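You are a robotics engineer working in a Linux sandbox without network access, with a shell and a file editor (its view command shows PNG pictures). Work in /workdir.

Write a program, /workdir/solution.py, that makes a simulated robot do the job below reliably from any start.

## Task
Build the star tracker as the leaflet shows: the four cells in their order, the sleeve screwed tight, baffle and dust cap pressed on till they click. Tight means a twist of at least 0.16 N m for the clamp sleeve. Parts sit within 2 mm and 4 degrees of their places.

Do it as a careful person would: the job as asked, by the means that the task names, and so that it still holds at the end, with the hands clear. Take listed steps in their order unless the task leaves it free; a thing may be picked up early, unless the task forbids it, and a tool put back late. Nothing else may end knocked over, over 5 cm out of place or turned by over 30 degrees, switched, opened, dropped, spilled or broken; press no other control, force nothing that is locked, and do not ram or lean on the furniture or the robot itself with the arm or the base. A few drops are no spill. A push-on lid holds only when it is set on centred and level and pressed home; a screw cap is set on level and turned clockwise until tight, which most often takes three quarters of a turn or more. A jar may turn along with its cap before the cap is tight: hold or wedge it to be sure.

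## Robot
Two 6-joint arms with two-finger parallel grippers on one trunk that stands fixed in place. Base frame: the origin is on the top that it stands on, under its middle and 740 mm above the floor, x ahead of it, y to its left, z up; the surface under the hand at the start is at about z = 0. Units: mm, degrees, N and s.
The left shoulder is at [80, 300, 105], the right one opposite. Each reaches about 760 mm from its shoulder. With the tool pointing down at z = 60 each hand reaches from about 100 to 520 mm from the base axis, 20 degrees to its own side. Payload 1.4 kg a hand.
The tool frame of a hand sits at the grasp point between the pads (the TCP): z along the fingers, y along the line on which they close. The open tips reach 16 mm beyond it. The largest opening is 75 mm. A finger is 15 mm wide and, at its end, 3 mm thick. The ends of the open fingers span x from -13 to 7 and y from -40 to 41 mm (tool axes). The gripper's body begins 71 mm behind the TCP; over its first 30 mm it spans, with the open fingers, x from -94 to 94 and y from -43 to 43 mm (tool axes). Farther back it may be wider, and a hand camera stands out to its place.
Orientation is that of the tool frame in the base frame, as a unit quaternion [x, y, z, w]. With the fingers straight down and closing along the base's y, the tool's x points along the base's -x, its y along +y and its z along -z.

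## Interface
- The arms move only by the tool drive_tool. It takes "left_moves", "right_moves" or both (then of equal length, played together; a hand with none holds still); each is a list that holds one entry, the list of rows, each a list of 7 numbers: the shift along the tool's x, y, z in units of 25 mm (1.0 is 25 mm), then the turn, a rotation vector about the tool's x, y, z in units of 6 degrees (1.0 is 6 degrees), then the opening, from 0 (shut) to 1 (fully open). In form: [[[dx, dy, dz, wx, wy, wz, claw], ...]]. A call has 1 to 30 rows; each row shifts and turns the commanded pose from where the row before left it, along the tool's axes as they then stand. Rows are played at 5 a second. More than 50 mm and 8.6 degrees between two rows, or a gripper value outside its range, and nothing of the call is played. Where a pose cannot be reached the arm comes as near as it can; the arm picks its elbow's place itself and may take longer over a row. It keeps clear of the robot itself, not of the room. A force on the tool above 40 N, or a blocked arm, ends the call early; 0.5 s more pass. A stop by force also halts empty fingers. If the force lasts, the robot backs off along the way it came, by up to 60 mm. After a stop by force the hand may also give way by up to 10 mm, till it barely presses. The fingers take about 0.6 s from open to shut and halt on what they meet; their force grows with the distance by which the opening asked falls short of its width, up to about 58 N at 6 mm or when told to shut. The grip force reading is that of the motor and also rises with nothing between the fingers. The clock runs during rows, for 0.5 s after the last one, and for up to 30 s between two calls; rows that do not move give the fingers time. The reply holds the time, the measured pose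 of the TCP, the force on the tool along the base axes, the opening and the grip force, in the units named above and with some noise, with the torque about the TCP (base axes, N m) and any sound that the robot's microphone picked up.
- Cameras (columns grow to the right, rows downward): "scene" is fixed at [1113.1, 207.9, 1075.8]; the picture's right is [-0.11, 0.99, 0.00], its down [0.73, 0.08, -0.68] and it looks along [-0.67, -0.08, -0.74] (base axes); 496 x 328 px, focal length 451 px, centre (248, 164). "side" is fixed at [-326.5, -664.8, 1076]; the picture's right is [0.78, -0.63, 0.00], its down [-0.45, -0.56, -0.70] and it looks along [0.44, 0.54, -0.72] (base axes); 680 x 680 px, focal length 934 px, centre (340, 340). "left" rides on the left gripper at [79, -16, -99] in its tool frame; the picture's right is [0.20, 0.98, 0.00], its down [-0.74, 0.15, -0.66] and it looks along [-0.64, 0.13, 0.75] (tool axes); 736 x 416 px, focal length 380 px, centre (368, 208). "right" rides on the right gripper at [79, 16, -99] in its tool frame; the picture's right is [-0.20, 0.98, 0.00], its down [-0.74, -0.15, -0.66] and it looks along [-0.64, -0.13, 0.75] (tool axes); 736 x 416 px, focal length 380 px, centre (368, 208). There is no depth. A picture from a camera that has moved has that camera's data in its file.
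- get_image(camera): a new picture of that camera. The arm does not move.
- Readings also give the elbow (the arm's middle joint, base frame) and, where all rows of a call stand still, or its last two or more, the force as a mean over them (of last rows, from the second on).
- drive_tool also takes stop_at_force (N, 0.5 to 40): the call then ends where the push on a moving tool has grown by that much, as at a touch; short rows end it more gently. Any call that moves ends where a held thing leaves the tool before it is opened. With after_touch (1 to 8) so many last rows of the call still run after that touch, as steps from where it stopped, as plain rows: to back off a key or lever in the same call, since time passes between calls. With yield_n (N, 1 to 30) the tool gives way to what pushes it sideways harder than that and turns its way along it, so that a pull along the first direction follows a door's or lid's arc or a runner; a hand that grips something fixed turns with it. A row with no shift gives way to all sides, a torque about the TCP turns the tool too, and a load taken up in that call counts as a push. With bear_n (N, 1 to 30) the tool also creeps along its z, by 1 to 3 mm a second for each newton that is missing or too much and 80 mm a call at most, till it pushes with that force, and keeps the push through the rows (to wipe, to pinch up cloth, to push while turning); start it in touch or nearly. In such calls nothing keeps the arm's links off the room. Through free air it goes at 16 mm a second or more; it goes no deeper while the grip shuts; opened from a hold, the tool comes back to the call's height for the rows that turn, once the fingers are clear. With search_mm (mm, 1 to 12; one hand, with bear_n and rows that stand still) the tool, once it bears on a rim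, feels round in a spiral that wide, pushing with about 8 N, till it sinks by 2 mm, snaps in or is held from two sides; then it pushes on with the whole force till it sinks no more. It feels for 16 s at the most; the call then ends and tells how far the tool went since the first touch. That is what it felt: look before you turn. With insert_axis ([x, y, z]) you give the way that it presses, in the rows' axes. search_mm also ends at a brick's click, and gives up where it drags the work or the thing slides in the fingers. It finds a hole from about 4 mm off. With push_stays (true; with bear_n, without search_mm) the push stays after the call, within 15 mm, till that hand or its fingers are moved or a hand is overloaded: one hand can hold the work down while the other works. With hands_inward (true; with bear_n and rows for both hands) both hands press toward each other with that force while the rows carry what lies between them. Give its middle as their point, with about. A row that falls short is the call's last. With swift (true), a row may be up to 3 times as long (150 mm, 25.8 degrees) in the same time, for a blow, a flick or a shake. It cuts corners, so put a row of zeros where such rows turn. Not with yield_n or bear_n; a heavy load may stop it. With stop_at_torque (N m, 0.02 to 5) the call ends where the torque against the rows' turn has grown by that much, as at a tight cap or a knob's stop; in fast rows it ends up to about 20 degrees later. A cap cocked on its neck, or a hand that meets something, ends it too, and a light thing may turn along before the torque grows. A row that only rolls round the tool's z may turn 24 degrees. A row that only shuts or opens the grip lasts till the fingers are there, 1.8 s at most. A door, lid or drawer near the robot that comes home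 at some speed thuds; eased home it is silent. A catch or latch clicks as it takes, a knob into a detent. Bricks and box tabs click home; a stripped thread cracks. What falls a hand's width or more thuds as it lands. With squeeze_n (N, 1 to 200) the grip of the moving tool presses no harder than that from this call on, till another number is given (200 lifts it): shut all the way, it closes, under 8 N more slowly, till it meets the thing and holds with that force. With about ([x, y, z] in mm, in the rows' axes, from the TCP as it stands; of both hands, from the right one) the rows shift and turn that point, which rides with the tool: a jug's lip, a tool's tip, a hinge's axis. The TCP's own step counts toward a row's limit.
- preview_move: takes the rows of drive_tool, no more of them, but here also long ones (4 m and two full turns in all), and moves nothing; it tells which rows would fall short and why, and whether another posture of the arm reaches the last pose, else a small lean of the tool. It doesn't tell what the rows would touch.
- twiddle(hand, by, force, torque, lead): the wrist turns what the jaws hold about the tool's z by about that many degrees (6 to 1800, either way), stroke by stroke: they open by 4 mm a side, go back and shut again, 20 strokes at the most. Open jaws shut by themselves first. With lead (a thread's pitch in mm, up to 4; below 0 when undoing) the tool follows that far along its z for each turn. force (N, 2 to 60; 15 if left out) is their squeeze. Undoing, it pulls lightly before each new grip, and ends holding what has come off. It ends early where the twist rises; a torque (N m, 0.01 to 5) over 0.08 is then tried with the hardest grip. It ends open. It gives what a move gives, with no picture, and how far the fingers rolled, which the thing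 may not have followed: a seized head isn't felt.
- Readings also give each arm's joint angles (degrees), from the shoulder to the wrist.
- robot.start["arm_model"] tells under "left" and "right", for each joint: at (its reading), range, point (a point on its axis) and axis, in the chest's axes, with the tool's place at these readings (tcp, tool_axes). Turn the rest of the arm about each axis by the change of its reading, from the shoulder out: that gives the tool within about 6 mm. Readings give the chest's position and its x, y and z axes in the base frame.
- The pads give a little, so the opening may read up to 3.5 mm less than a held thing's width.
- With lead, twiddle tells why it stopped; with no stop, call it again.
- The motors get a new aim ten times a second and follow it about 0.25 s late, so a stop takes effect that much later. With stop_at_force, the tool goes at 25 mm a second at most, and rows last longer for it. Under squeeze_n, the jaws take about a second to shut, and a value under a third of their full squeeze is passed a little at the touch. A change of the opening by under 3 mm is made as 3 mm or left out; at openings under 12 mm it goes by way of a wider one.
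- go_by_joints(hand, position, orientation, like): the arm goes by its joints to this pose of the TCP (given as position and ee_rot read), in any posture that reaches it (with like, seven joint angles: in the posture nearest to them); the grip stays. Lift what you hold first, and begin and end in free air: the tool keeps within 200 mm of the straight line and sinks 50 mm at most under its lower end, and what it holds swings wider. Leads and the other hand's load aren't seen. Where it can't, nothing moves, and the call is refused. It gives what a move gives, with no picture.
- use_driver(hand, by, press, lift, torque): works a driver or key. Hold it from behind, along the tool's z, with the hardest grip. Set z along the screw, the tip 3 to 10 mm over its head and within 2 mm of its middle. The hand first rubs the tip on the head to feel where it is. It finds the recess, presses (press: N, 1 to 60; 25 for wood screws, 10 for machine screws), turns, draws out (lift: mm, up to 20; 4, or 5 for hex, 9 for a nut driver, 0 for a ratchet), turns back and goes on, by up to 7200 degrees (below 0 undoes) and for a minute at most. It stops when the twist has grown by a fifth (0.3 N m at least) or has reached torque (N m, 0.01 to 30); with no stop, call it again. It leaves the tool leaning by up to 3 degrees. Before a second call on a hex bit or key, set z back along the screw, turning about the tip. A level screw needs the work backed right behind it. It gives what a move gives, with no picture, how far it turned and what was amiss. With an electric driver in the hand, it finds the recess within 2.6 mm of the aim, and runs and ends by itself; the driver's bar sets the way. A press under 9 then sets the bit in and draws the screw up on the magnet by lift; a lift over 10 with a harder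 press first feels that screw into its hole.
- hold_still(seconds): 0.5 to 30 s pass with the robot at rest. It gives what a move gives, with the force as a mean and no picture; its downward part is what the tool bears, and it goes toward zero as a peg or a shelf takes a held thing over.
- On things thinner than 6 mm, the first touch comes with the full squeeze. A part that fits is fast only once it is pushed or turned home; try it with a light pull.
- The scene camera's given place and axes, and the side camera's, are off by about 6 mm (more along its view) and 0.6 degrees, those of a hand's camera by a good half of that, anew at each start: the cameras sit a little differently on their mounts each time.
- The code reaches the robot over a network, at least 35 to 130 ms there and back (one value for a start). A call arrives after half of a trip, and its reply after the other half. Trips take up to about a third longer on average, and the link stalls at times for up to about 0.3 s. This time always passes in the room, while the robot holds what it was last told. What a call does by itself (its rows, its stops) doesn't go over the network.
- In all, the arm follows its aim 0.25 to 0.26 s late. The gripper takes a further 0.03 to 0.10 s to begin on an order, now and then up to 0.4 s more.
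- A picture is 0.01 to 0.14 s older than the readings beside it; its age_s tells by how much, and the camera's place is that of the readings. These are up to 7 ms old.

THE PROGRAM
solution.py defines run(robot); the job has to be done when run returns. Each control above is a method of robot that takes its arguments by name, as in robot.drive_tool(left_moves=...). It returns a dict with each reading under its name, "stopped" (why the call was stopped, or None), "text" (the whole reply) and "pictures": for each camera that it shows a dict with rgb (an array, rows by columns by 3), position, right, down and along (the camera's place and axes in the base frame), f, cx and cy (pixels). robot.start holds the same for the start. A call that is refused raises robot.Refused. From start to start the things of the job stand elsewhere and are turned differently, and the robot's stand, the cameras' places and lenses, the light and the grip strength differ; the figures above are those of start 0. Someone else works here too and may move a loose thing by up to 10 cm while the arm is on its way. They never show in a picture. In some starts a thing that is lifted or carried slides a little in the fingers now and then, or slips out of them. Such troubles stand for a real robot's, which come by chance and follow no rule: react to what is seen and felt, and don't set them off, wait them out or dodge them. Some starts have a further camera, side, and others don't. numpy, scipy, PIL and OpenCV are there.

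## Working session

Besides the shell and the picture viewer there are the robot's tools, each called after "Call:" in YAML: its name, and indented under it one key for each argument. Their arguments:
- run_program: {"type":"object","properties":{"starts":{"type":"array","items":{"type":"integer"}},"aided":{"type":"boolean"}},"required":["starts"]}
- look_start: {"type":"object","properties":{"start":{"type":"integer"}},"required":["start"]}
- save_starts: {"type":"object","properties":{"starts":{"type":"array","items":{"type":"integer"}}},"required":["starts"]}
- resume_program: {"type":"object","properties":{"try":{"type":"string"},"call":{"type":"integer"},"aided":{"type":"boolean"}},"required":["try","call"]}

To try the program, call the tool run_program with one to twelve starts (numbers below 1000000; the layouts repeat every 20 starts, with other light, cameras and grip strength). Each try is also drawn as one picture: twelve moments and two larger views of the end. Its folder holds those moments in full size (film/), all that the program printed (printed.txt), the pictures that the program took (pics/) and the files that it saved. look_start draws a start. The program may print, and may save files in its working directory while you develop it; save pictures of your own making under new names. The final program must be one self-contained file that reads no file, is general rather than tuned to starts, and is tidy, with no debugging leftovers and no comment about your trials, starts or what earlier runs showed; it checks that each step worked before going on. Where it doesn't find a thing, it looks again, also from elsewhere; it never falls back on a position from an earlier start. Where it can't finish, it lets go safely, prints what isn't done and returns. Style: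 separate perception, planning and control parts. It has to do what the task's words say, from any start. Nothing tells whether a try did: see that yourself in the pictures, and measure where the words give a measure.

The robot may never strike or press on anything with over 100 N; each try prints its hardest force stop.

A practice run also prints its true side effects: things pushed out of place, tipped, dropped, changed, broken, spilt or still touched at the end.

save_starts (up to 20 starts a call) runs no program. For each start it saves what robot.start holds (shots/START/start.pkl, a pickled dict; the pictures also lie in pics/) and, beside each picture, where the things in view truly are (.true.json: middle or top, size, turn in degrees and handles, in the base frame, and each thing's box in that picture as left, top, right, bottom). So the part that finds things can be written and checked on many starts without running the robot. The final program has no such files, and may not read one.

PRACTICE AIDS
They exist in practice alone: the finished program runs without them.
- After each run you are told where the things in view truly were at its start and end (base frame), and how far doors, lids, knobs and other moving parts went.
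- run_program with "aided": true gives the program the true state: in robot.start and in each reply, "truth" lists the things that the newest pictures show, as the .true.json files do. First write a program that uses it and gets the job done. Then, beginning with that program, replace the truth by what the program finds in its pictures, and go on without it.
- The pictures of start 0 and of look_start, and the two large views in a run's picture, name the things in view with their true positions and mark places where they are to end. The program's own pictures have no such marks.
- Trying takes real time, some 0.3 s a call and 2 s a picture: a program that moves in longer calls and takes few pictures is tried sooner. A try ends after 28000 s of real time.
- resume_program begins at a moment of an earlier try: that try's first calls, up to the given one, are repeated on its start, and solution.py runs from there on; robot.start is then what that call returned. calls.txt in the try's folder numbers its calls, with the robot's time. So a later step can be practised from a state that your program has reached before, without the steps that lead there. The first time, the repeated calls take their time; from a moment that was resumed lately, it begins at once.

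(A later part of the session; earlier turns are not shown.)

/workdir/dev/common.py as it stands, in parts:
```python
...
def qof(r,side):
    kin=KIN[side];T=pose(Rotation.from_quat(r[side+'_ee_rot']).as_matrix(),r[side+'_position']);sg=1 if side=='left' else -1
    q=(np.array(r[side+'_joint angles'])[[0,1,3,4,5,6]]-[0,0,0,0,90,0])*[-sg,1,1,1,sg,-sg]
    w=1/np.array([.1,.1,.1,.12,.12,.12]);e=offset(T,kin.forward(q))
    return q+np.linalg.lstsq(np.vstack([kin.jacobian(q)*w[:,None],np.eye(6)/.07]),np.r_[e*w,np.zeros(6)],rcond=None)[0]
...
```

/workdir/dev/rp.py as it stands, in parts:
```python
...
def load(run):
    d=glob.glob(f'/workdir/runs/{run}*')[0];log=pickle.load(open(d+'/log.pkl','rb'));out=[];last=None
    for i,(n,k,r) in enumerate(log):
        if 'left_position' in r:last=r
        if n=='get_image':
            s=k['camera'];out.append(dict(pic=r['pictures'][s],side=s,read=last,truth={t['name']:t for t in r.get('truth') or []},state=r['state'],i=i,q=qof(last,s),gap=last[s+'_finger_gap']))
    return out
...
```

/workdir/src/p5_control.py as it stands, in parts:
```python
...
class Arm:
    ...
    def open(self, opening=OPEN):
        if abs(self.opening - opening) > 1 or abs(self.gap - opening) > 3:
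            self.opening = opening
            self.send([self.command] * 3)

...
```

```bash
cd /workdir; grep -v "   jig \[" runs/033_start88/out.txt | sed -n '/== aperture cell 0/,$p' | cut -c1-200 | head -150
```

```text
== aperture cell 0 177.8
fetch aperture cell (np.float64(3.177466579921331), 'left', np.int64(29)) 0
   angle 28 75.0 [-98.8 -25.9 147.7  39.2  20.6 -49.6]
route left 7.1 2 446 436
  pic 29 call 93 left
  pic 30 call 95 left
STOP stopped in row 7 (left hand): the held thing left the tool; the commanded pose is now the measured one []
TROUBLE stopped in row 7 (left hand): the held thing left the tool; the commanded pose is now the measured one
At the aperture cell: stopped in row 7 (left hand): the held thing left the tool; the commanded pose is now the measured one.
== aperture cell 1 194.7
best_of left 5.662510016094792 [-91.3 -26.1 125.5  74.2  -0.2 -15.1]
  pic 31 call 103 left
     TRUE aperture cell [90.0, 153.0, 8.0] tilt 180 z [0.0, 16.0]
best_of left 7.910585029034452 [-80.2 -19.  121.3  76.4  -6.6  86. ]
route left 1.5 2 286 166
  pic 32 call 105 left
best_of left 9.327549470954374 [-84.  -16.3 119.2  77.5  -6.  -67.8]
route left 1.9 1 243 233
  pic 33 call 107 left
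best_of right 15.557545429667186 [ 78.9  16.4  89.   67.3  14.5 -52.7]
route right 9.9 2 602 595
  pic 34 call 110 right
route right 3.0 2 606 603
  pic 35 call 113 left
  pic 36 call 115 left
  pic 37 call 117 left
   found aperture cell [208.8  45.6  26.6  -0.2  65.8   0.1] [n155 sight1.00 e0.76 c0.87 s2.9]
fetch aperture cell (np.float64(38.026961333063646), 'left', np.int64(15)) 0
   relay (np.float64(32.40534468942434), 'right', np.int64(12)) [ 349.  -346.9   22.5  -90.7   52.4   90.7]
   angle -91 75.0 [ 80.8  20.7 107.4  49.6 -22.7 -97.8]
route right 3.0 1 645 637
  pic 38 call 121 right
   loose aperture cell [n98 sight1.00 e0.57 c0.89 s0.4] True
   ends aperture cell [n98 sight1.00 e0.57 c0.89 s0.4] [n100 sight1.00 e0.62 c0.89 s0.2] -0.04
TROUBLE the aperture cell has moved
At the aperture cell: the aperture cell has moved.
== aperture cell 2 293.4
best_of left 7.5436231237316465 [-59.9  -0.  104.1  70.4   1.  -28.6]
route right 2.0 1 652 637
  pic 39 call 125 left
   loose aperture cell [n192 sight1.00 e0.25 c0.70 s1.2] False
   lost aperture cell [n192 sight1.00 e0.25 c0.70 s1.2]
best_of left 8.613448055538965 [-52.8   2.  102.2  71.9  -5.4  53.3]
  pic 40 call 127 left
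   ends aperture cell [n143 sight1.00 e0.86 c1.00 s2.1] [n93 sight1.00 e0.51 c0.90 s0.9] 0.4
   found aperture cell [219.8  47.3  26.3  -0.3  94.2   0.2] [n143 sight1.00 e0.86 c1.00 s2.1]
fetch aperture cell (np.float64(inf), 'left', np.int64(0)) 0
   relay (np.float64(41.415584537141136), 'right', np.int64(8)) [ 310.  -332.    22.5   69.3   69.3  -69.3]
   angle -119 57.0 [ 80.6  21.3 107.7  48.3 -22.5 -98.1]
route right 3.0 2 651 637
  pic 41 call 131 right
   loose aperture cell [n148 sight1.00 e0.77 c0.92 s0.8] False
   ends aperture cell [n148 sight1.00 e0.77 c0.92 s0.8] [n139 sight1.00 e0.67 c0.71 s1.0] 0.63
  pic 42 call 134 right
   loose aperture cell [n132 sight1.00 e0.74 c0.91 s1.4] False
   ends aperture cell [n132 sight1.00 e0.74 c0.91 s1.4] [n153 sight1.00 e0.76 c0.89 s0.4] 0.63
TROUBLE the fingers missed the aperture cell
At the aperture cell: the fingers missed the aperture cell.
== aperture cell 3 371.8
best_of left 8.772879239010894 [-56.6   1.1 103.5  69.6  -3.1  19.6]
route right 1.9 1 674 671
  pic 43 call 146 left
     TRUE thick lens cell [280.0, 20.0, 82.0] tilt 0 z [69.0, 94.0]
   ends aperture cell [n95 sight1.00 e0.66 c0.89 s2.9] [n99 sight1.00 e0.33 c0.92 s0.5] 0.27
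   found aperture cell [ 229.6   25.8   26.8 -143.6   -5.   106.7] [n95 sight1.00 e0.66 c0.89 s2.9]
fetch aperture cell (np.float64(28.856322995891208), 'right', np.int64(37)) 0
   angle 84 75.0 [ 80.4  16.7 114.2  46.4 -20.6 -99.1]
route right 1.2 1 640 629
  pic 44 call 150 right
   loose aperture cell [n102 sight1.00 e0.68 c0.86 s0.3] True
   ends aperture cell [n102 sight1.00 e0.68 c0.86 s0.3] [n96 sight1.00 e0.58 c0.87 s0.7] 0.34
  pic 45 call 152 right
   loose aperture cell [n94 sight1.00 e0.06 c0.92 s1.0] False
   lost aperture cell [n94 sight1.00 e0.06 c0.92 s1.0]
TROUBLE the aperture cell is not where it was
At the aperture cell: the aperture cell is not where it was.
== aperture cell 4 419.2
best_of left 8.002881618457883 [-60.1   2.7 101.4  70.   -0.2 -13.7]
route right 2.4 2 597 573
  pic 46 call 157 left
best_of right 10.33879222489559 [ 60.1  13.4  89.4  74.1   3.3 -12.3]
  pic 47 call 160 right
   ends aperture cell [n155 sight1.00 e0.75 c0.90 s2.2] [n183 sight1.00 e0.30 c0.86 s0.5] 0.42
   found aperture cell [213.1  22.6  25.6  -0.2  73.6   0.2] [n155 sight1.00 e0.75 c0.90 s2.2]
fetch aperture cell (np.float64(36.78124995510116), 'left', np.int64(36)) 0
   relay (np.float64(36.78124995510116), 'left', np.int64(36)) False
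   angle 77 75.0 [-53.8  17.3 103.1  56.6   1.4 -52.8]
route left 3.0 2 512 482
  pic 48 call 163 left
   loose aperture cell [n149 sight1.00 e0.77 c0.80 s1.7] False
  pic 49 call 165 left
   loose aperture cell [n152 sight1.00 e0.80 c0.73 s4.0] False
   lost aperture cell [n152 sight1.00 e0.80 c0.73 s4.0]
TROUBLE the aperture cell is not where it was
At the aperture cell: the aperture cell is not where it was.
== aperture cell 5 497.2
best_of right 9.384564243141257 [62.1 10.5 93.1 73.1  1.8  4.7]
route left 2.0 2 554 505
  pic 50 call 168 right
best_of left 11.755501732971378 [-64.9   5.4  98.4  71.8   2.3 -48.5]
  pic 51 call 171 left
best_of left 11.406934428131079 [-50.   -2.2 108.7  63.9 -13.7  55.3]
  pic 52 call 173 left
   ends aperture cell [n121 sight1.00 e0.87 c0.99 s0.9] [n91 sight1.00 e0.44 c1.00 s0.6] 0.42
   found aperture cell [219.3  37.   20.5  -0.3  94.6   0.3] [n121 sight1.00 e0.87 c0.99 s0.9]
fetch aperture cell (np.float64(inf), 'left', np.int64(0)) 0
   relay (np.float64(59.45287310188988), 'right', np.int64(10)) [ 240.  -172.    22.5   69.3   69.3  -69.3]
   angle -105 75.0 [  72.6   20.3  105.1   53.2   -8.2 -105.4]
route right 3.1 2 627 590
  pic 53 call 177 right
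   loose aperture cell [n123 sight1.00 e0.68 c0.95 s1.1] False
   ends aperture cell [n123 sight1.00 e0.68 c0.95 s1.1] [n88 sight0.92 e0.36 c0.93 s0.7] 0.73
  pic 54 call 179 right
TROUBLE the aperture cell is not where it was
At the aperture cell: the aperture cell is not where it was.
== aperture cell 6 601.5
fetch aperture cell (np.float64(inf), 'left', np.int64(0)) 0
   relay (np.float64(62.15827715078812), 'left', np.int64(7)) [411.  253.1  22.5 -46.7  80.9  46.7]
   angle -126 75.0 [-78.1   4.9 128.2  42.2  19.7 101.5]
route right 1.8 2 579 569
route left 0.6 2 631 621
  pic 55 call 185 left
   loose aperture cell [n136 sight1.00 e0.69 c0.95 s1.6] True
   ends aperture cell [n136 sight1.00 e0.69 c0.95 s1.6] [n98 sight1.00 e0.31 c0.95 s0.4] 1.09
  pic 56 call 187 left
TROUBLE the fingers missed the aperture cell
At the aperture cell: the fingers missed the aperture cell.
== aperture cell 7 636.3
best_of left 9.130668756535599 [-53.1   2.3 101.6  73.1  -5.8  68.2]
  pic 57 call 196 left
   ends aperture cell [n93 sight1.00 e0.65 c0.96 s2.6] [n94 sight1.00 e0.40 c0.91 s0.4] 0.24
   found aperture cell [221.7  46.   23.1  -0.5 106.3   0.6] [n93 sight1.00 e0.65 c0.96 s2.6]
fetch aperture cell (np.float64(inf), 'left', np.int64(0)) 0
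   relay (np.float64(46.30339788276313), 'right', np.int64(7)) [ 271.  -346.9   22.5  -46.7   80.9   46.7]
   angle -126 75.0 [  78.2   20.9  107.    49.4  -17.4 -100.6]
route right 1.7 1 629 619
  pic 58 call 200 right
   loose aperture cell [n107 sight1.00 e0.77 c0.95 s2.9] False
   ends aperture cell [n107 sight1.00 e0.77 c0.95 s2.9] [n98 sight1.00 e0.39 c0.95 s0.5] 0.58
  pic 59 call 202 right
   loose aperture cell [n103 sight1.00 e0.73 c0.90 s1.3] False
   ends aperture cell [n103 sight1.00 e0.73 c0.90 s1.3] [n158 sight1.00 e0.71 c0.80 s0.4] 0.67
STOP stopped in row 3 (right hand): the force on the tool passed its limit at 42 N (the readings are from after the stop); the commanded pose is now the measured one []
TROUBLE stopped in row 3 (right hand): the force on the tool passed its limit at 42 N (the readings are from after the stop); the commanded pose is now the measured one
At the aperture cell: stopped in row 3 (right hand): the force on the tool passed its limit at 42 N (the readings are from after the stop); the commanded pose is now the measured one.
== aperture cell 8 687.9
fetch aperture cell (np.float64(inf), 'left', np.int64(0)) 0
fetch thin lens cell (inf, None, None) 0
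   relay (np.float64(25.33831318438415), 'left', np.int64(25)) [415. 340.   0.   0.   0.   0.]
   angle 0 75.0 [-33.4  -0.4 128.8  50.9  -1.1 -47.1]
```

```bash
cd /workdir; grep -v "   jig \[" runs/033_start95/out.txt | sed -n '/== aperture cell 0/,$p' | cut -c1-200 | head -120
```

```text
== aperture cell 0 144.4
fetch aperture cell (np.float64(0.6816430312018934), 'right', np.int64(28)) 0
   angle 21 75.0 [ 32.6  17.4 108.7  37.3  -0.9   8.6]
route right 1.3 1 152 145
  pic 27 call 88 right
  pic 28 call 90 right
STOP stopped in row 7 (right hand): the held thing left the tool; the commanded pose is now the measured one []
TROUBLE stopped in row 7 (right hand): the held thing left the tool; the commanded pose is now the measured one
At the aperture cell: stopped in row 7 (right hand): the held thing left the tool; the commanded pose is now the measured one.
== aperture cell 1 160.9
best_of right 10.708529905844228 [32.5 14.7 89.9 74.6  0.1  8.7]
  pic 29 call 100 right
     TRUE aperture cell [372.0, -108.0, 8.0] tilt 0 z [0.0, 16.0]
   found aperture cell [ 376.2 -107.5   -0.3   -0.     0.1   -0. ] [n204 sight1.00 e0.93 c0.99 s0.5]
fetch aperture cell (np.float64(2.1934789240495616), 'left', np.int64(28)) 0
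   angle 21 75.0 [-52.6  46.3  61.7  49.2  -8.3  21.4]
  pic 30 call 103 left
  pic 31 call 105 left
  pic 32 call 115 left
     TRUE aperture cell [374.0, -108.0, 53.0] tilt 0 z [45.0, 62.0]
   held [n167 sight0.85 e0.93 c1.00 s0.9]
   slide 1.2
route left 1.0 1 246 241
STOP stopped in row 9 (left hand): the held thing left the tool; the commanded pose is now the measured one []
TROUBLE stopped in row 9 (left hand): the held thing left the tool; the commanded pose is now the measured one
At the aperture cell: stopped in row 9 (left hand): the held thing left the tool; the commanded pose is now the measured one.
== aperture cell 2 205.5
best_of right 9.477742182548056 [ 54.4   5.  101.4  72.8   0.9   0.5]
route right 0.5 1 460 458
  pic 33 call 120 right
     TRUE aperture cell [256.0, -159.0, 21.0] tilt 62 z [-11.0, 53.0]
     TRUE light baffle [294.0, -179.0, 28.0] tilt 0 z [0.0, 56.0]
   ends aperture cell [n121 sight1.00 e0.75 c0.90 s2.4] [n171 sight1.00 e0.44 c0.83 s0.7] 0.31
   found aperture cell [170.2 -60.5  13.2  -0.5  79.4   0.5] [n121 sight1.00 e0.75 c0.90 s2.4]
fetch aperture cell (np.float64(inf), 'left', np.int64(0)) 0
   relay (np.float64(54.99103025103524), 'left', np.int64(13)) [314.  333.1  22.5 -90.7  52.4  90.7]
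   angle -84 75.0 [-81.8  23.4  98.7  54.1   4.1  98.2]
route right 1.3 1 457 453
route left 1.6 2 664 634
  pic 34 call 124 left
   loose aperture cell [n104 sight1.00 e0.33 c0.95 s2.1] False
   lost aperture cell [n104 sight1.00 e0.33 c0.95 s2.1]
TROUBLE the aperture cell is not where it was
At the aperture cell: the aperture cell is not where it was.
== aperture cell 3 249.0
best_of right 8.552546483780315 [ 58.6  -8.  114.4  73.1   1.9 -10.4]
route left 3.0 2 700 633
  pic 35 call 128 right
   ends aperture cell [n154 sight1.00 e0.83 c0.85 s2.3] [n99 sight1.00 e0.40 c0.87 s0.6] 0.34
   found aperture cell [ 181.2  -67.3   29.6  139.7    1.  -112.6] [n154 sight1.00 e0.83 c0.85 s2.3]
fetch aperture cell (np.float64(34.301794948658255), 'right', np.int64(36)) 0
   relay (np.float64(34.301794948658255), 'right', np.int64(36)) False
   angle 77 57.0 [ 87.  -16.  150.8  32.3 -23.6 -91.4]
  pic 36 call 130 right
   loose aperture cell [n98 sight1.00 e0.51 c0.93 s0.4] True
   ends aperture cell [n98 sight1.00 e0.51 c0.93 s0.4] [n94 sight1.00 e0.59 c0.87 s0.4] 0.31
  pic 37 call 133 right
   loose aperture cell [n96 sight1.00 e0.59 c0.93 s1.7] False
   ends aperture cell [n96 sight1.00 e0.59 c0.93 s1.7] [n162 sight1.00 e0.44 c0.91 s0.3] 0.46
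TROUBLE the aperture cell has moved
At the aperture cell: the aperture cell has moved.
== aperture cell 4 298.5
fetch aperture cell (np.float64(15.174148864250604), 'left', np.int64(35)) 0
   angle 70 75.0 [-84.1  21.4  98.2  56.4   5.8  95.8]
route left 0.6 1 673 644
  pic 38 call 139 left
   loose aperture cell [n134 sight1.00 e0.78 c0.85 s0.9] False
   ends aperture cell [n134 sight1.00 e0.78 c0.85 s0.9] [n93 sight1.00 e0.41 c0.84 s1.3] 0.78
  pic 39 call 141 left
TROUBLE the aperture cell is not where it was
At the aperture cell: the aperture cell is not where it was.
== aperture cell 5 321.1
fetch aperture cell (np.float64(24.712693479109493), 'left', np.int64(35)) 0
   angle 70 75.0 [-81.5  18.4 101.2  56.4   3.   98.4]
  pic 40 call 144 left
TROUBLE the aperture cell is not where it was
At the aperture cell: the aperture cell is not where it was.
== aperture cell 6 325.1
fetch aperture cell (np.float64(32.10528107919988), 'left', np.int64(36)) 0
   angle 77 75.0 [-77.9  19.3  98.9  59.1  -3.9 102. ]
  pic 41 call 146 left
TROUBLE the aperture cell is not where it was
At the aperture cell: the aperture cell is not where it was.
== aperture cell 7 327.0
fetch aperture cell (np.float64(32.240934743770836), 'left', np.int64(33)) 0
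   angle 56 57.0 [-87.8  19.  104.9  51.9  17.1  92.3]
  pic 42 call 148 left
   loose aperture cell [n97 sight1.00 e0.52 c0.92 s0.5] True
   ends aperture cell [n97 sight1.00 e0.52 c0.92 s0.5] [n152 sight1.00 e0.55 c0.95 s0.6] 0.74
STOP None ["left hand out of reach, approached as far as the arm can: row 3 (row 3: the arm would meet the robot's body; short by 6.0 mm and 2.0 degrees)"]
TROUBLE a pose is out of reach
At the aperture cell: a pose is out of reach.
== aperture cell 8 334.2
fetch aperture cell (np.float64(46.62272860807535), 'left', np.int64(16)) 0
   relay (np.float64(46.62272860807535), 'left', np.int64(16)) False
   angle -63 57.0 [-80.3  20.3 100.2  53.   26.3 -82.6]
route left 3.0 1 355 262
  pic 43 call 156 left
   loose light baffle [n222 sight0.85 e0.57 c0.78 s0.2] False
   lost light baffle [n222 sight0.85 e0.57 c0.78 s0.2]
   loose aperture cell None None
   lost aperture cell None
   found aperture cell [235.4 -31.5  97.7  -0.3   5.6   0.7] [n154 sight1.00 e0.72 c0.98 s5.5]
TROUBLE the aperture cell has moved
At the aperture cell: the aperture cell has moved.
== aperture cell 9 348.9
   sits aperture cell [ 2.3 -0.8  8.5] 5.5
best_of left 15.747289337732102 [-71.1   7.3  78.8  79.3   9.3 -39.9]
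route left 3.0 1 192 142
  pic 44 call 159 left
   loose aperture cell None None
   lost aperture cell None
best_of left 19.131854218484445 [-42.8 -18.2 117.1  48.5 -28.5  39.7]
  pic 45 call 161 left
   found light baffle [ 300.1 -183.4   -1.5    0.4    0.1    0. ] [n231 sight1.00 e0.61 c0.91 s1.5]
best_of left 15.716124744278138 [-57.1   5.8  80.9  77.7  -8.5  32.3]
  pic 46 call 163 left
   ends aperture cell [n110 sight1.00 e0.78 c1.00 s2.5] [n95 sight1.00 e0.51 c0.99 s0.7] 0.27
   found aperture cell [171.8 -40.   16.1  -0.4  98.5   0.4] [n110 sight1.00 e0.78 c1.00 s2.5]
fetch aperture cell (np.float64(inf), 'left', np.int64(0)) 0
```

```bash
cd /workdir; grep -n "STOP\|TROUBLE\|SAB\|^==" runs/033_start86/out.txt | cut -c1-220
```

```text
51:SAB filter cell none
52:SABDONE
53:== filter cell 0 104.7
85:SAB thick lens cell none
86:SABDONE
87:== thick lens cell 0 152.5
119:SAB aperture cell none
120:SABDONE
121:== aperture cell 0 183.2
153:SAB thin lens cell none
154:SABDONE
155:== thin lens cell 0 214.6
188:SAB clamp sleeve none
189:SABDONE
190:== clamp sleeve 0 247.6
258:TROUBLE a pose is out of reach
260:== clamp sleeve 1 311.0
322:STOP stopped in row 5 (left hand): the force on the tool passed its limit at 179 N (the readings are from after the stop); the commanded pose is now the measured one []
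323:TROUBLE stopped in row 5 (left hand): the force on the tool passed its limit at 179 N (the readings are from after the stop); the commanded pose is now the measured one
325:== clamp sleeve 2 356.6
326:STOP stopped in row 2 (left hand): the force on the tool passed its limit at 208 N (the readings are from after the stop); the commanded pose is now the measured one []
327:TROUBLE stopped in row 2 (left hand): the force on the tool passed its limit at 208 N (the readings are from after the stop); the commanded pose is now the measured one
329:== clamp sleeve 3 357.9
330:STOP stopped in row 3 (left hand): the force on the tool passed its limit at 272 N (the readings are from after the stop); the commanded pose is now the measured one []
331:TROUBLE stopped in row 3 (left hand): the force on the tool passed its limit at 272 N (the readings are from after the stop); the commanded pose is now the measured one
333:== clamp sleeve 4 361.4
365:SAB light baffle drop
371:SABTROUBLE dropped
372:SABDONE
373:== light baffle 0 686.8
436:SAB dust cap none
437:SABDONE
438:== dust cap 0 757.6
```

```bash
cd /workdir; sed -n '190,364p' runs/033_start86/out.txt | grep -v "   jig \[" | cut -c1-220
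```

```text
== clamp sleeve 0 247.6
fetch clamp sleeve (np.float64(15.791847214014691), 'left', np.int64(36)) 0
   angle -63 75.0 [-25.6  24.6  98.7  26.3  -6.3  16.6]
route left 2.6 1 364 358
  pic 50 call 151 left
  pic 51 call 153 left
  pic 52 call 162 left
     TRUE clamp sleeve [463.0, 105.0, 60.0] tilt 88 z [30.0, 89.0]
   held [n278 sight0.79 e0.92 c1.00 s0.8]
   slide 0.3
route left 3.0 1 388 376
  pic 53 call 164 left
     TRUE clamp sleeve [281.0, -179.0, 171.0] tilt 2 z [131.0, 212.0]
   held [n280 sight0.79 e0.89 c1.00 s0.8]
   miss 123.5 [1.8 2.1 8.7] 1.5 grip [-41.9   0.5  16.8 152.6  -0.3  94. ]
  pic 54 call 170 left
     TRUE thick lens cell [280.0, -179.0, 82.0] tilt 0 z [69.0, 94.0]
     TRUE aperture cell [279.0, -179.0, 97.0] tilt 0 z [89.0, 105.0]
     TRUE thin lens cell [279.0, -179.0, 110.0] tilt 0 z [100.0, 120.0]
     TRUE clamp sleeve [279.0, -180.0, 168.0] tilt 1 z [128.0, 209.0]
   held [n281 sight0.79 e0.91 c1.00 s0.8]
   miss 123.5 [-0.1 -1.1  6.3] 1.4 grip [-41.9   0.5  17.  152.9  -0.3  93.6]
  pic 55 call 174 left
     TRUE clamp sleeve [279.0, -180.0, 163.0] tilt 0 z [124.0, 202.0]
   held [n282 sight0.79 e0.91 c1.00 s0.8]
   miss 123.5 [-0.1  0.1 -0. ] 0.2 grip [-41.9   0.6  17.  152.9  -0.3  93.5]
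  pic 56 call 179 left
     TRUE thin lens cell [280.0, -179.0, 110.0] tilt 0 z [100.0, 120.0]
     TRUE clamp sleeve [280.0, -180.0, 137.0] tilt 1 z [97.0, 177.0]
   held [n271 sight0.79 e0.90 c0.99 s0.8]
   miss 105.6 [ 0.8  0.6 -7.1] 1.0 grip [-41.9   0.5  16.8 152.8  -0.3  93.7]
  pic 57 call 182 left
     TRUE clamp sleeve [279.0, -181.0, 131.0] tilt 0 z [91.0, 170.0]
   held [n270 sight0.79 e0.93 c0.99 s0.8]
   miss 93.2 [-0.2 -0.4 -1.2] 0.4 grip [-41.9   0.5  16.8 152.8  -0.3  93.8]
  pic 58 call 185 left
     TRUE thick lens cell [279.0, -180.0, 82.0] tilt 0 z [69.0, 94.0]
     TRUE thin lens cell [279.0, -179.0, 110.0] tilt 0 z [100.0, 120.0]
     TRUE clamp sleeve [279.0, -180.0, 112.0] tilt 1 z [73.0, 152.0]
   held [n270 sight0.79 e0.92 c0.98 s0.8]
   miss 80.8 [ 0.3  0.6 -7.7] 1.4 grip [-42.    0.5  16.8 152.7  -0.3  93.9]
  pic 59 call 188 left
     TRUE clamp sleeve [278.0, -180.0, 109.0] tilt 1 z [69.0, 149.0]
   held [n270 sight0.79 e0.93 c0.99 s0.7]
   miss 68.4 [-0.5 -0.1  0.8] 0.7 grip [-42.    0.5  16.8 152.7  -0.3  93.9]
  pic 60 call 191 left
     TRUE clamp sleeve [278.0, -180.0, 99.0] tilt 1 z [59.0, 140.0]
   held [n271 sight0.79 e0.89 c1.00 s1.0]
   miss 56.0 [-0.3 -0.3  3.5] 1.2 grip [-42.2   0.5  16.3 152.   -0.3  95. ]
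   miss 56 [-0.3 -0.3  3.5] 1.2 grip [-42.2   0.5  16.3 152.   -0.3  95. ]
  pic 61 call 193 left
     TRUE filter cell [282.0, -183.0, 73.0] tilt 22 z [56.0, 91.0]
     TRUE thick lens cell [286.0, -189.0, 88.0] tilt 22 z [67.0, 109.0]
     TRUE aperture cell [289.0, -194.0, 102.0] tilt 22 z [83.0, 121.0]
     TRUE thin lens cell [292.0, -198.0, 114.0] tilt 22 z [97.0, 132.0]
     TRUE clamp sleeve [289.0, -193.0, 164.0] tilt 12 z [119.0, 208.0]
   held [n281 sight0.79 e0.86 c1.00 s0.9]
   jig? [n160 sight0.42 e0.38 c0.86 s1.8] [n160 sight0.42 e0.38 c0.86 s2.0]
   miss 123.5 [ 17.4 -22.4   5. ] 11.0 grip [-42.2   0.4  16.4 152.1  -0.2  95. ]
TROUBLE a pose is out of reach
At the clamp sleeve: a pose is out of reach.
== clamp sleeve 1 311.0
  pic 62 call 194 left
     TRUE filter cell [283.0, -183.0, 73.0] tilt 21 z [56.0, 91.0]
     TRUE thick lens cell [286.0, -189.0, 88.0] tilt 21 z [67.0, 109.0]
     TRUE aperture cell [289.0, -194.0, 102.0] tilt 21 z [83.0, 121.0]
     TRUE thin lens cell [292.0, -198.0, 114.0] tilt 21 z [97.0, 132.0]
   held [n281 sight0.79 e0.88 c1.00 s0.9]
   jig? [n161 sight0.42 e0.35 c0.83 s1.7] [n161 sight0.42 e0.34 c0.83 s1.5]
   slide 0.3
  pic 63 call 196 left
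     TRUE filter cell [280.0, -180.0, 66.0] tilt 0 z [57.0, 74.0]
     TRUE thick lens cell [280.0, -180.0, 82.0] tilt 0 z [69.0, 94.0]
     TRUE aperture cell [280.0, -180.0, 97.0] tilt 0 z [89.0, 105.0]
     TRUE thin lens cell [280.0, -180.0, 110.0] tilt 0 z [100.0, 120.0]
     TRUE clamp sleeve [282.0, -182.0, 192.0] tilt 6 z [149.0, 235.0]
   held [n278 sight0.79 e0.40 c0.95 s0.8]
   slid? [n280 sight0.78 e0.81 c1.00 s1.0]
   jig? [n243 sight0.78 e0.20 c0.60 s0.6] [n293 sight0.80 e0.41 c0.79 s11.4]
   loose light baffle [n143 sight1.00 e0.69 c0.92 s4.7] False
   miss 123.5 [-1.9  0.5  8.5] 3.2 grip [ -45.7   -0.2   19.9 -155.7   -0.3  -90.3]
  pic 64 call 202 left
     TRUE clamp sleeve [279.0, -179.0, 162.0] tilt 0 z [123.0, 202.0]
   held [n281 sight0.79 e0.90 c1.00 s0.4]
   loose light baffle [n175 sight0.79 e0.84 c0.97 s1.3] True
   miss 123.5 [-0.6  0.9 -1. ] 0.4 grip [-45.9   0.1  19.4 155.3  -0.   90.7]
  pic 65 call 204 left
     TRUE clamp sleeve [279.0, -180.0, 164.0] tilt 0 z [124.0, 203.0]
   held [n281 sight0.79 e0.90 c1.00 s0.4]
   miss 123.5 [-0.   0.   0.4] 0.3 grip [-45.9   0.   19.3 155.3   0.   90.7]
  pic 66 call 209 left
     TRUE clamp sleeve [279.0, -181.0, 148.0] tilt 1 z [108.0, 187.0]
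   held [n265 sight0.77 e0.89 c0.99 s0.5]
   miss 105.6 [ 0.6 -0.6  2.5] 0.8 grip [-46.    0.1  19.2 155.2  -0.   90.9]
  pic 67 call 212 left
     TRUE clamp sleeve [279.0, -180.0, 129.0] tilt 1 z [90.0, 169.0]
   held [n265 sight0.77 e0.95 c0.99 s0.5]
   miss 93.2 [-0.6  0.8 -3.7] 1.0 grip [-45.9   0.1  19.3 155.2   0.   90.8]
  pic 68 call 215 left
     TRUE clamp sleeve [280.0, -182.0, 124.0] tilt 1 z [84.0, 164.0]
   held [n266 sight0.78 e0.92 c0.98 s0.4]
   miss 80.8 [ 0.7 -1.4  3.8] 1.0 grip [-45.9   0.   19.3 155.3   0.   90.8]
  pic 69 call 218 left
     TRUE thick lens cell [279.0, -180.0, 82.0] tilt 0 z [69.0, 94.0]
     TRUE aperture cell [279.0, -180.0, 97.0] tilt 0 z [89.0, 105.0]
     TRUE thin lens cell [279.0, -180.0, 110.0] tilt 0 z [100.0, 120.0]
     TRUE clamp sleeve [278.0, -180.0, 102.0] tilt 1 z [62.0, 142.0]
   held [n266 sight0.78 e0.90 c1.00 s0.5]
   miss 68.4 [-1.2  1.4 -6.1] 1.5 grip [-46.   -0.   19.2 155.2   0.1  91. ]
  pic 70 call 221 left
     TRUE clamp sleeve [280.0, -180.0, 95.0] tilt 0 z [56.0, 135.0]
   held [n266 sight0.78 e0.91 c1.00 s0.7]
   miss 56.0 [ 0.6  0.1 -0.8] 0.1 grip [ -45.7   -0.2   19.9 -156.2   -0.3  -89.2]
   miss 56 [ 0.6  0.1 -0.8] 0.1 grip [ -45.7   -0.2   19.9 -156.2   -0.3  -89.2]
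STOP stopped in row 5 (left hand): the force on the tool passed its limit at 179 N (the readings are from after the stop); the commanded pose is now the measured one []
TROUBLE stopped in row 5 (left hand): the force on the tool passed its limit at 179 N (the readings are from after the stop); the commanded pose is now the measured one
At the clamp sleeve: stopped in row 5 (left hand): the force on the tool passed its limit at 179 N (the readings are from after the stop); the commanded pose is now the measured one.
== clamp sleeve 2 356.6
STOP stopped in row 2 (left hand): the force on the tool passed its limit at 208 N (the readings are from after the stop); the commanded pose is now the measured one []
TROUBLE stopped in row 2 (left hand): the force on the tool passed its limit at 208 N (the readings are from after the stop); the commanded pose is now the measured one
At the clamp sleeve: stopped in row 2 (left hand): the force on the tool passed its limit at 208 N (the readings are from after the stop); the commanded pose is now the measured one.
== clamp sleeve 3 357.9
STOP stopped in row 3 (left hand): the force on the tool passed its limit at 272 N (the readings are from after the stop); the commanded pose is now the measured one []
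TROUBLE stopped in row 3 (left hand): the force on the tool passed its limit at 272 N (the readings are from after the stop); the commanded pose is now the measured one
At the clamp sleeve: stopped in row 3 (left hand): the force on the tool passed its limit at 272 N (the readings are from after the stop); the commanded pose is now the measured one.
== clamp sleeve 4 361.4
   sits clamp sleeve [0.6 0.1 2.2] 0.1
   sits clamp sleeve [0.6 0.1 2.2] 0.1
best_of right 0.6021601122862039 [ 26.  -15.  121.3  55.7  14.8 -46.6]
route left 2.1 2 793 789
route right 1.6 1 300 297
  pic 71 call 228 right
     TRUE leaflet [589.0, -266.0, 133.0] tilt 0 z [0.0, 265.0]
   loose clamp sleeve [n344 sight1.00 e0.96 c1.00 s0.7] False
  pic 72 call 230 right
   loose clamp sleeve [n330 sight1.00 e0.96 c1.00 s0.7] False
stroke 0 [0.19, 0.07, 0.1, 0.1, 0.15, 0.1, 0.09, 0.11, 0.1, 0.07, 0.09, 0.11]
stroke 1 [0.11, 0.1, 0.07, 0.09, 0.11, 0.09, 0.06, 0.09, 0.1, 0.12, 0.1, 0.1, 0.12, 0.09]
stroke 2 [0.12, 0.1, 0.1, 0.12, 0.09, 0.09, 0.09, 0.08, 0.08, 0.16, 0.11, 0.11, 0.12, 0.09]
stroke 3 [0.16, 0.11, 0.11, 0.12, 0.09, 0.1, 0.1, 0.06, 0.12, 0.11, 0.09, 0.09, 0.11, 0.12]
stroke 4 [0.11, 0.09, 0.09, 0.11, 0.12, 0.1, 0.08, 0.06, 0.1, 0.09, 0.07, 0.09, 0.12, 0.1]
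stroke 5 [0.09, 0.07, 0.09, 0.12, 0.1, 0.13, 0.11, 0.11, 0.12, 0.12, 0.1, 0.14, 0.07, 0.1]
stroke 6 [0.12, 0.1, 0.14, 0.07, 0.1, 0.14, 0.09, 0.1, 0.08, 0.12, 0.08, 0.13, 0.12, 0.12]
stroke 7 [0.12, 0.08, 0.13, 0.12, 0.12, 0.17, 0.07, 0.08, 0.11, 0.06, 0.12, 0.13, 0.08, 0.07]
stroke 8 [0.06, 0.12, 0.13, 0.08, 0.07, 0.09, 0.12, 0.12, 0.1, 0.12, 0.1, 0.1, 0.08, 0.09]
stroke 9 [0.12, 0.1, 0.1, 0.08, 0.09, 0.09, 0.07, 0.12, 0.07, 0.08, 0.08, 0.12, 0.13, 0.12]
stroke 10 [0.08, 0.08, 0.12, 0.13, 0.12, 0.13, 0.1, 0.13, 0.11, 0.07, 0.12, 0.09, 0.11, 0.07]
stroke 11 [0.11, 0.07, 0.09, 0.11, 0.11, 0.12, 0.08, 0.12, 0.15, 0.28, 0.28, 0.35, 0.37, 0.38]
stroke 12 [0.11, 0.11, 0.12, 0.08, 0.12, 0.15, 0.28, 0.28, 0.35, 0.37, 0.38, 0.36, 0.36, 0.74]
  pic 73 call 410 right
     TRUE clamp sleeve [280.0, -180.0, 92.0] tilt 0 z [53.0, 132.0]
   loose clamp sleeve [n326 sight0.95 e0.93 c1.00 s0.7] False
   sits clamp sleeve [-0.  -0.8  0.4] 0.4
   sits clamp sleeve [-0.  -0.8  0.4] 0.4
```

View /workdir/runs/033_start86/film.png

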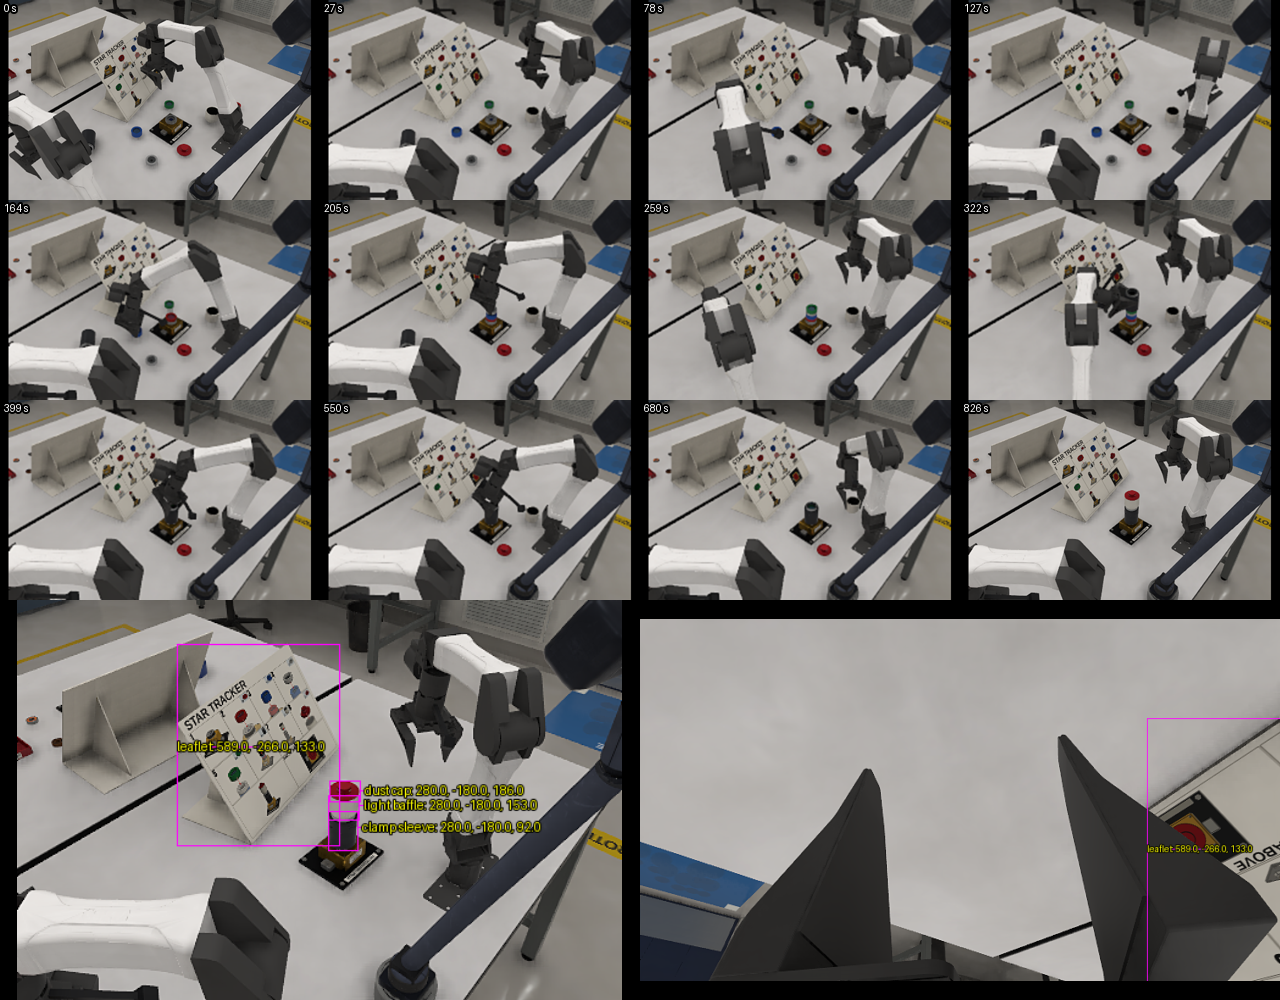

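```bash
cd /workdir/dev; export OMP_NUM_THREADS=1 OPENBLAS_NUM_THREADS=1; cat > t69.py <<'E'
from rp import *
d=glob.glob(f'/workdir/runs/{sys.argv[1]}*')[0];log=pickle.load(open(d+'/log.pkl','rb'));s=sys.argv[2]
for i in eval(sys.argv[3]):
    n,k,r=log[i]
    if s+'_position' in r:
        rows=k.get(s+'_moves',[[]])[0]
        print(i,n[:5],len(rows),r['t'],'p',np.array(r[s+'_position']),'q',qof(r,s),'F',np.array(r[s+'_ft_force']),'M',np.round(r[s+'_moment'],1),'gap',r[s+'_finger_gap'],r.get('heard') or '',(r['stopped'] or '')[:20])
E
python3 t69.py 033_start86 left "list(range(161,197))+list(range(216,227))"
```

```text
161 drive 7 268.8 p [461.5  96.1  67.1] q [-26.   23.4  91.4  36.7  -7.   17.8] F [ 0.1  0.4 -4.2] M [-0.  -0.1  0.1] gap 55.4  
163 drive 21 273.9 p [ 265.4 -194.8  185.5] q [-49.3  50.9  47.1  68.2 -61.1 -97.8] F [-4.6  4.6 -3.2] M [-0.  -0.1  0. ] gap 55.4  
165 drive 4 276.9 p [ 265.1 -196.2  169.4] q [-49.4  50.2  52.5  62.9 -61.8 -98.9] F [ 8.2 -5.  -0.4] M [ 0.1 -0.   0. ] gap 55.4  
166 drive 3 278.1 p [ 264.4 -196.1  172.1] q [-49.4  50.1  52.7  62.6 -62.6 -99. ] F [ 4.1 -2.8 -2. ] M [ 0.1 -0.   0. ] gap 55.4  
167 drive 3 279.3 p [ 264.3 -195.7  173.4] q [-49.4  50.   52.7  62.6 -62.8 -99. ] F [ 1.8 -2.1 -3.3] M [ 0.  -0.1  0. ] gap 55.4  
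168 drive 3 280.6 p [ 264.7 -196.1  179.3] q [-49.4  49.7  52.1  62.6 -62.8 -98.9] F [-0.9 -0.6 -4.1] M [ 0.  -0.1 -0. ] gap 55.4  
169 drive 3 281.8 p [ 263.8 -195.4  184.5] q [-49.4  49.1  52.   62.6 -62.8 -98.3] F [ 1.3 -0.6 -2.7] M [ 0.  -0.   0.1] gap 55.4  
171 drive 4 284.2 p [ 264.8 -195.5  172.7] q [-49.4  50.7  50.4  65.1 -61.1 -97.4] F [-4.8  3.7 -3.4] M [-0.1  0.  -0. ] gap 55.4  
172 drive 3 285.4 p [ 264.7 -195.9  174.2] q [-49.5  50.5  50.5  64.8 -61.3 -97.8] F [-4.8  3.5 -2.3] M [ 0.  -0.1  0. ] gap 55.4  
173 drive 3 286.6 p [ 264.  -196.1  177. ] q [-49.5  50.5  50.6  64.6 -62.2 -98. ] F [-5.4  2.5 -1.8] M [ 0.  -0.1  0. ] gap 55.4  
175 drive 3 288.8 p [ 264.6 -197.5  174.5] q [-49.5  51.6  49.1  65.4 -62.5 -97.3] F [-0.3  0.6  0.4] M [ 0.1 -0.   0. ] gap 55.4  
176 drive 3 290.0 p [ 264.3 -196.3  172.6] q [-49.5  52.   48.3  66.6 -61.8 -95.9] F [-7.   5.1 -2.2] M [-0.1  0.  -0. ] gap 55.4  
177 drive 3 291.2 p [ 263.  -195.1  162. ] q [-49.5  52.7  49.   66.7 -61.5 -94.2] F [-3.   2.1 -0.7] M [-0.1  0.1  0. ] gap 55.4  
178 drive 3 292.5 p [ 263.9 -196.1  150.1] q [-49.5  54.3  48.8  66.7 -61.6 -93.8] F [-6.1  4.9 -1.7] M [ 0. -0.  0.] gap 55.4  
180 drive 3 294.9 p [ 263.8 -197.2  143.5] q [-49.5  55.4  48.4  66.6 -62.2 -93. ] F [ 0.4 -0.3 -0.3] M [ 0.  -0.   0.1] gap 55.4  
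181 drive 3 296.2 p [ 263.3 -196.6  143.9] q [-49.5  55.4  48.5  66.7 -62.4 -92.4] F [-0.5 -0.1 -1.2] M [ 0.1 -0.1  0. ] gap 55.4  
183 drive 3 298.8 p [ 261.5 -195.6  141. ] q [-49.6  55.5  49.   66.5 -62.6 -91. ] F [ 1.1 -1.4  0.4] M [ 0.1 -0.   0. ] gap 55.4  
184 drive 3 300.0 p [ 262.6 -195.5  124.4] q [-49.6  57.5  48.2  67.3 -61.7 -90. ] F [-5.9  3.8 -1.6] M [-0.   0.1 -0. ] gap 55.4  
186 drive 3 301.9 p [ 262.5 -195.3  119.5] q [-49.5  58.4  47.7  67.4 -61.8 -88.1] F [-6.4  3.9 -2.3] M [ 0.  -0.1  0. ] gap 55.4  
187 drive 3 303.2 p [ 261.8 -195.5  121.1] q [-49.6  58.4  47.9  67.3 -62.4 -88.2] F [-6.5  5.4 -2.2] M [ 0.  -0.1  0. ] gap 55.4  
189 drive 3 304.8 p [ 261.2 -196.   112.3] q [-49.6  59.5  47.9  67.  -62.8 -87.6] F [-3.6  4.4 -0.2] M [ 0.1 -0.1  0. ] gap 55.4  
190 drive 3 306.1 p [ 261.4 -195.9  110.7] q [-49.6  60.1  47.   67.8 -62.6 -87.1] F [-8.3  6.5 -0.1] M [-0.  0.  0.] gap 55.2  
192 drive 16 311.0 p [ 276.7 -208.5  180.4] q [-49.1  63.3  26.8  74.5 -64.6 -86.3] F [-8.9  3.2 -4.5] M [-0.6 -0.5  0. ] gap 55.2  
195 drive 3 315.8 p [ 263.7 -192.1  189.7] q [-49.1  50.3  48.3  68.  -62.9 -97.4] F [ 8.  -5.8  0.3] M [-0.1  0.1 -0.1] gap 55.2  
216 drive 3 347.2 p [ 260.1 -197.   129.4] q [-50.   58.8  43.5  71.9 -59.8 -89.2] F [-3.   2.8 -1.2] M [ 0. -0.  0.] gap 54.9  
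217 drive 3 348.4 p [ 260.6 -197.   118.8] q [-50.   60.   43.2  72.2 -59.4 -88.9] F [-7.1  5.7 -1.6] M [-0.   0.1  0. ] gap 54.9  
219 drive 3 350.7 p [ 262.  -197.8  111.6] q [-50.   61.3  42.2  72.3 -59.1 -87.8] F [-7.3  8.1 -2.3] M [-0.1  0.   0.1] gap 54.9  
220 drive 3 351.9 p [ 262.3 -198.3  111.8] q [-50.   62.   40.9  73.1 -59.2 -87.4] F [-7.2  7.7 -2.9] M [ 0.1 -0.1  0. ] gap 54.9  
222 drive 3 355.1 p [ 262.1 -199.4  115.5] q [-50.   62.2  40.4  73.2 -60.4 -87.4] F [1.  0.  0.2] M [ 0.1 -0.1  0. ] gap 75.0  
223 drive 5 356.6 p [ 278.4 -196.4  148.8] q [-48.3  65.2  27.9  74.5 -63.  -68.3] F [-18.   32.3   2. ] M [-1.3 -3.8 -0. ] gap 75.3  stopped in row 5 (le
224 drive 3 357.9 p [ 275.9 -194.   135.9] q [-48.4  66.2  28.6  74.7 -63.3 -64.6] F [-4.4 11.9  2.9] M [-0.2 -1.   0. ] gap 75.0  stopped in row 2 (le
225 drive 3 361.4 p [ 266.6 -179.6   82.4] q [-48.3  80.9  11.3  90.1 -63.9 -51.2] F [-1.6  9.6  2.3] M [-0.9 -1.  -0.1] gap 75.0  stopped in row 3 (le
226 drive 25 367.1 p [224.5 415.  166.1] q [ 36.3 -14.4 106.9  77.4  -2.    1.1] F [ 1.7 -0.2  2.2] M [-0.1  0.   0. ] gap 75.0  
```

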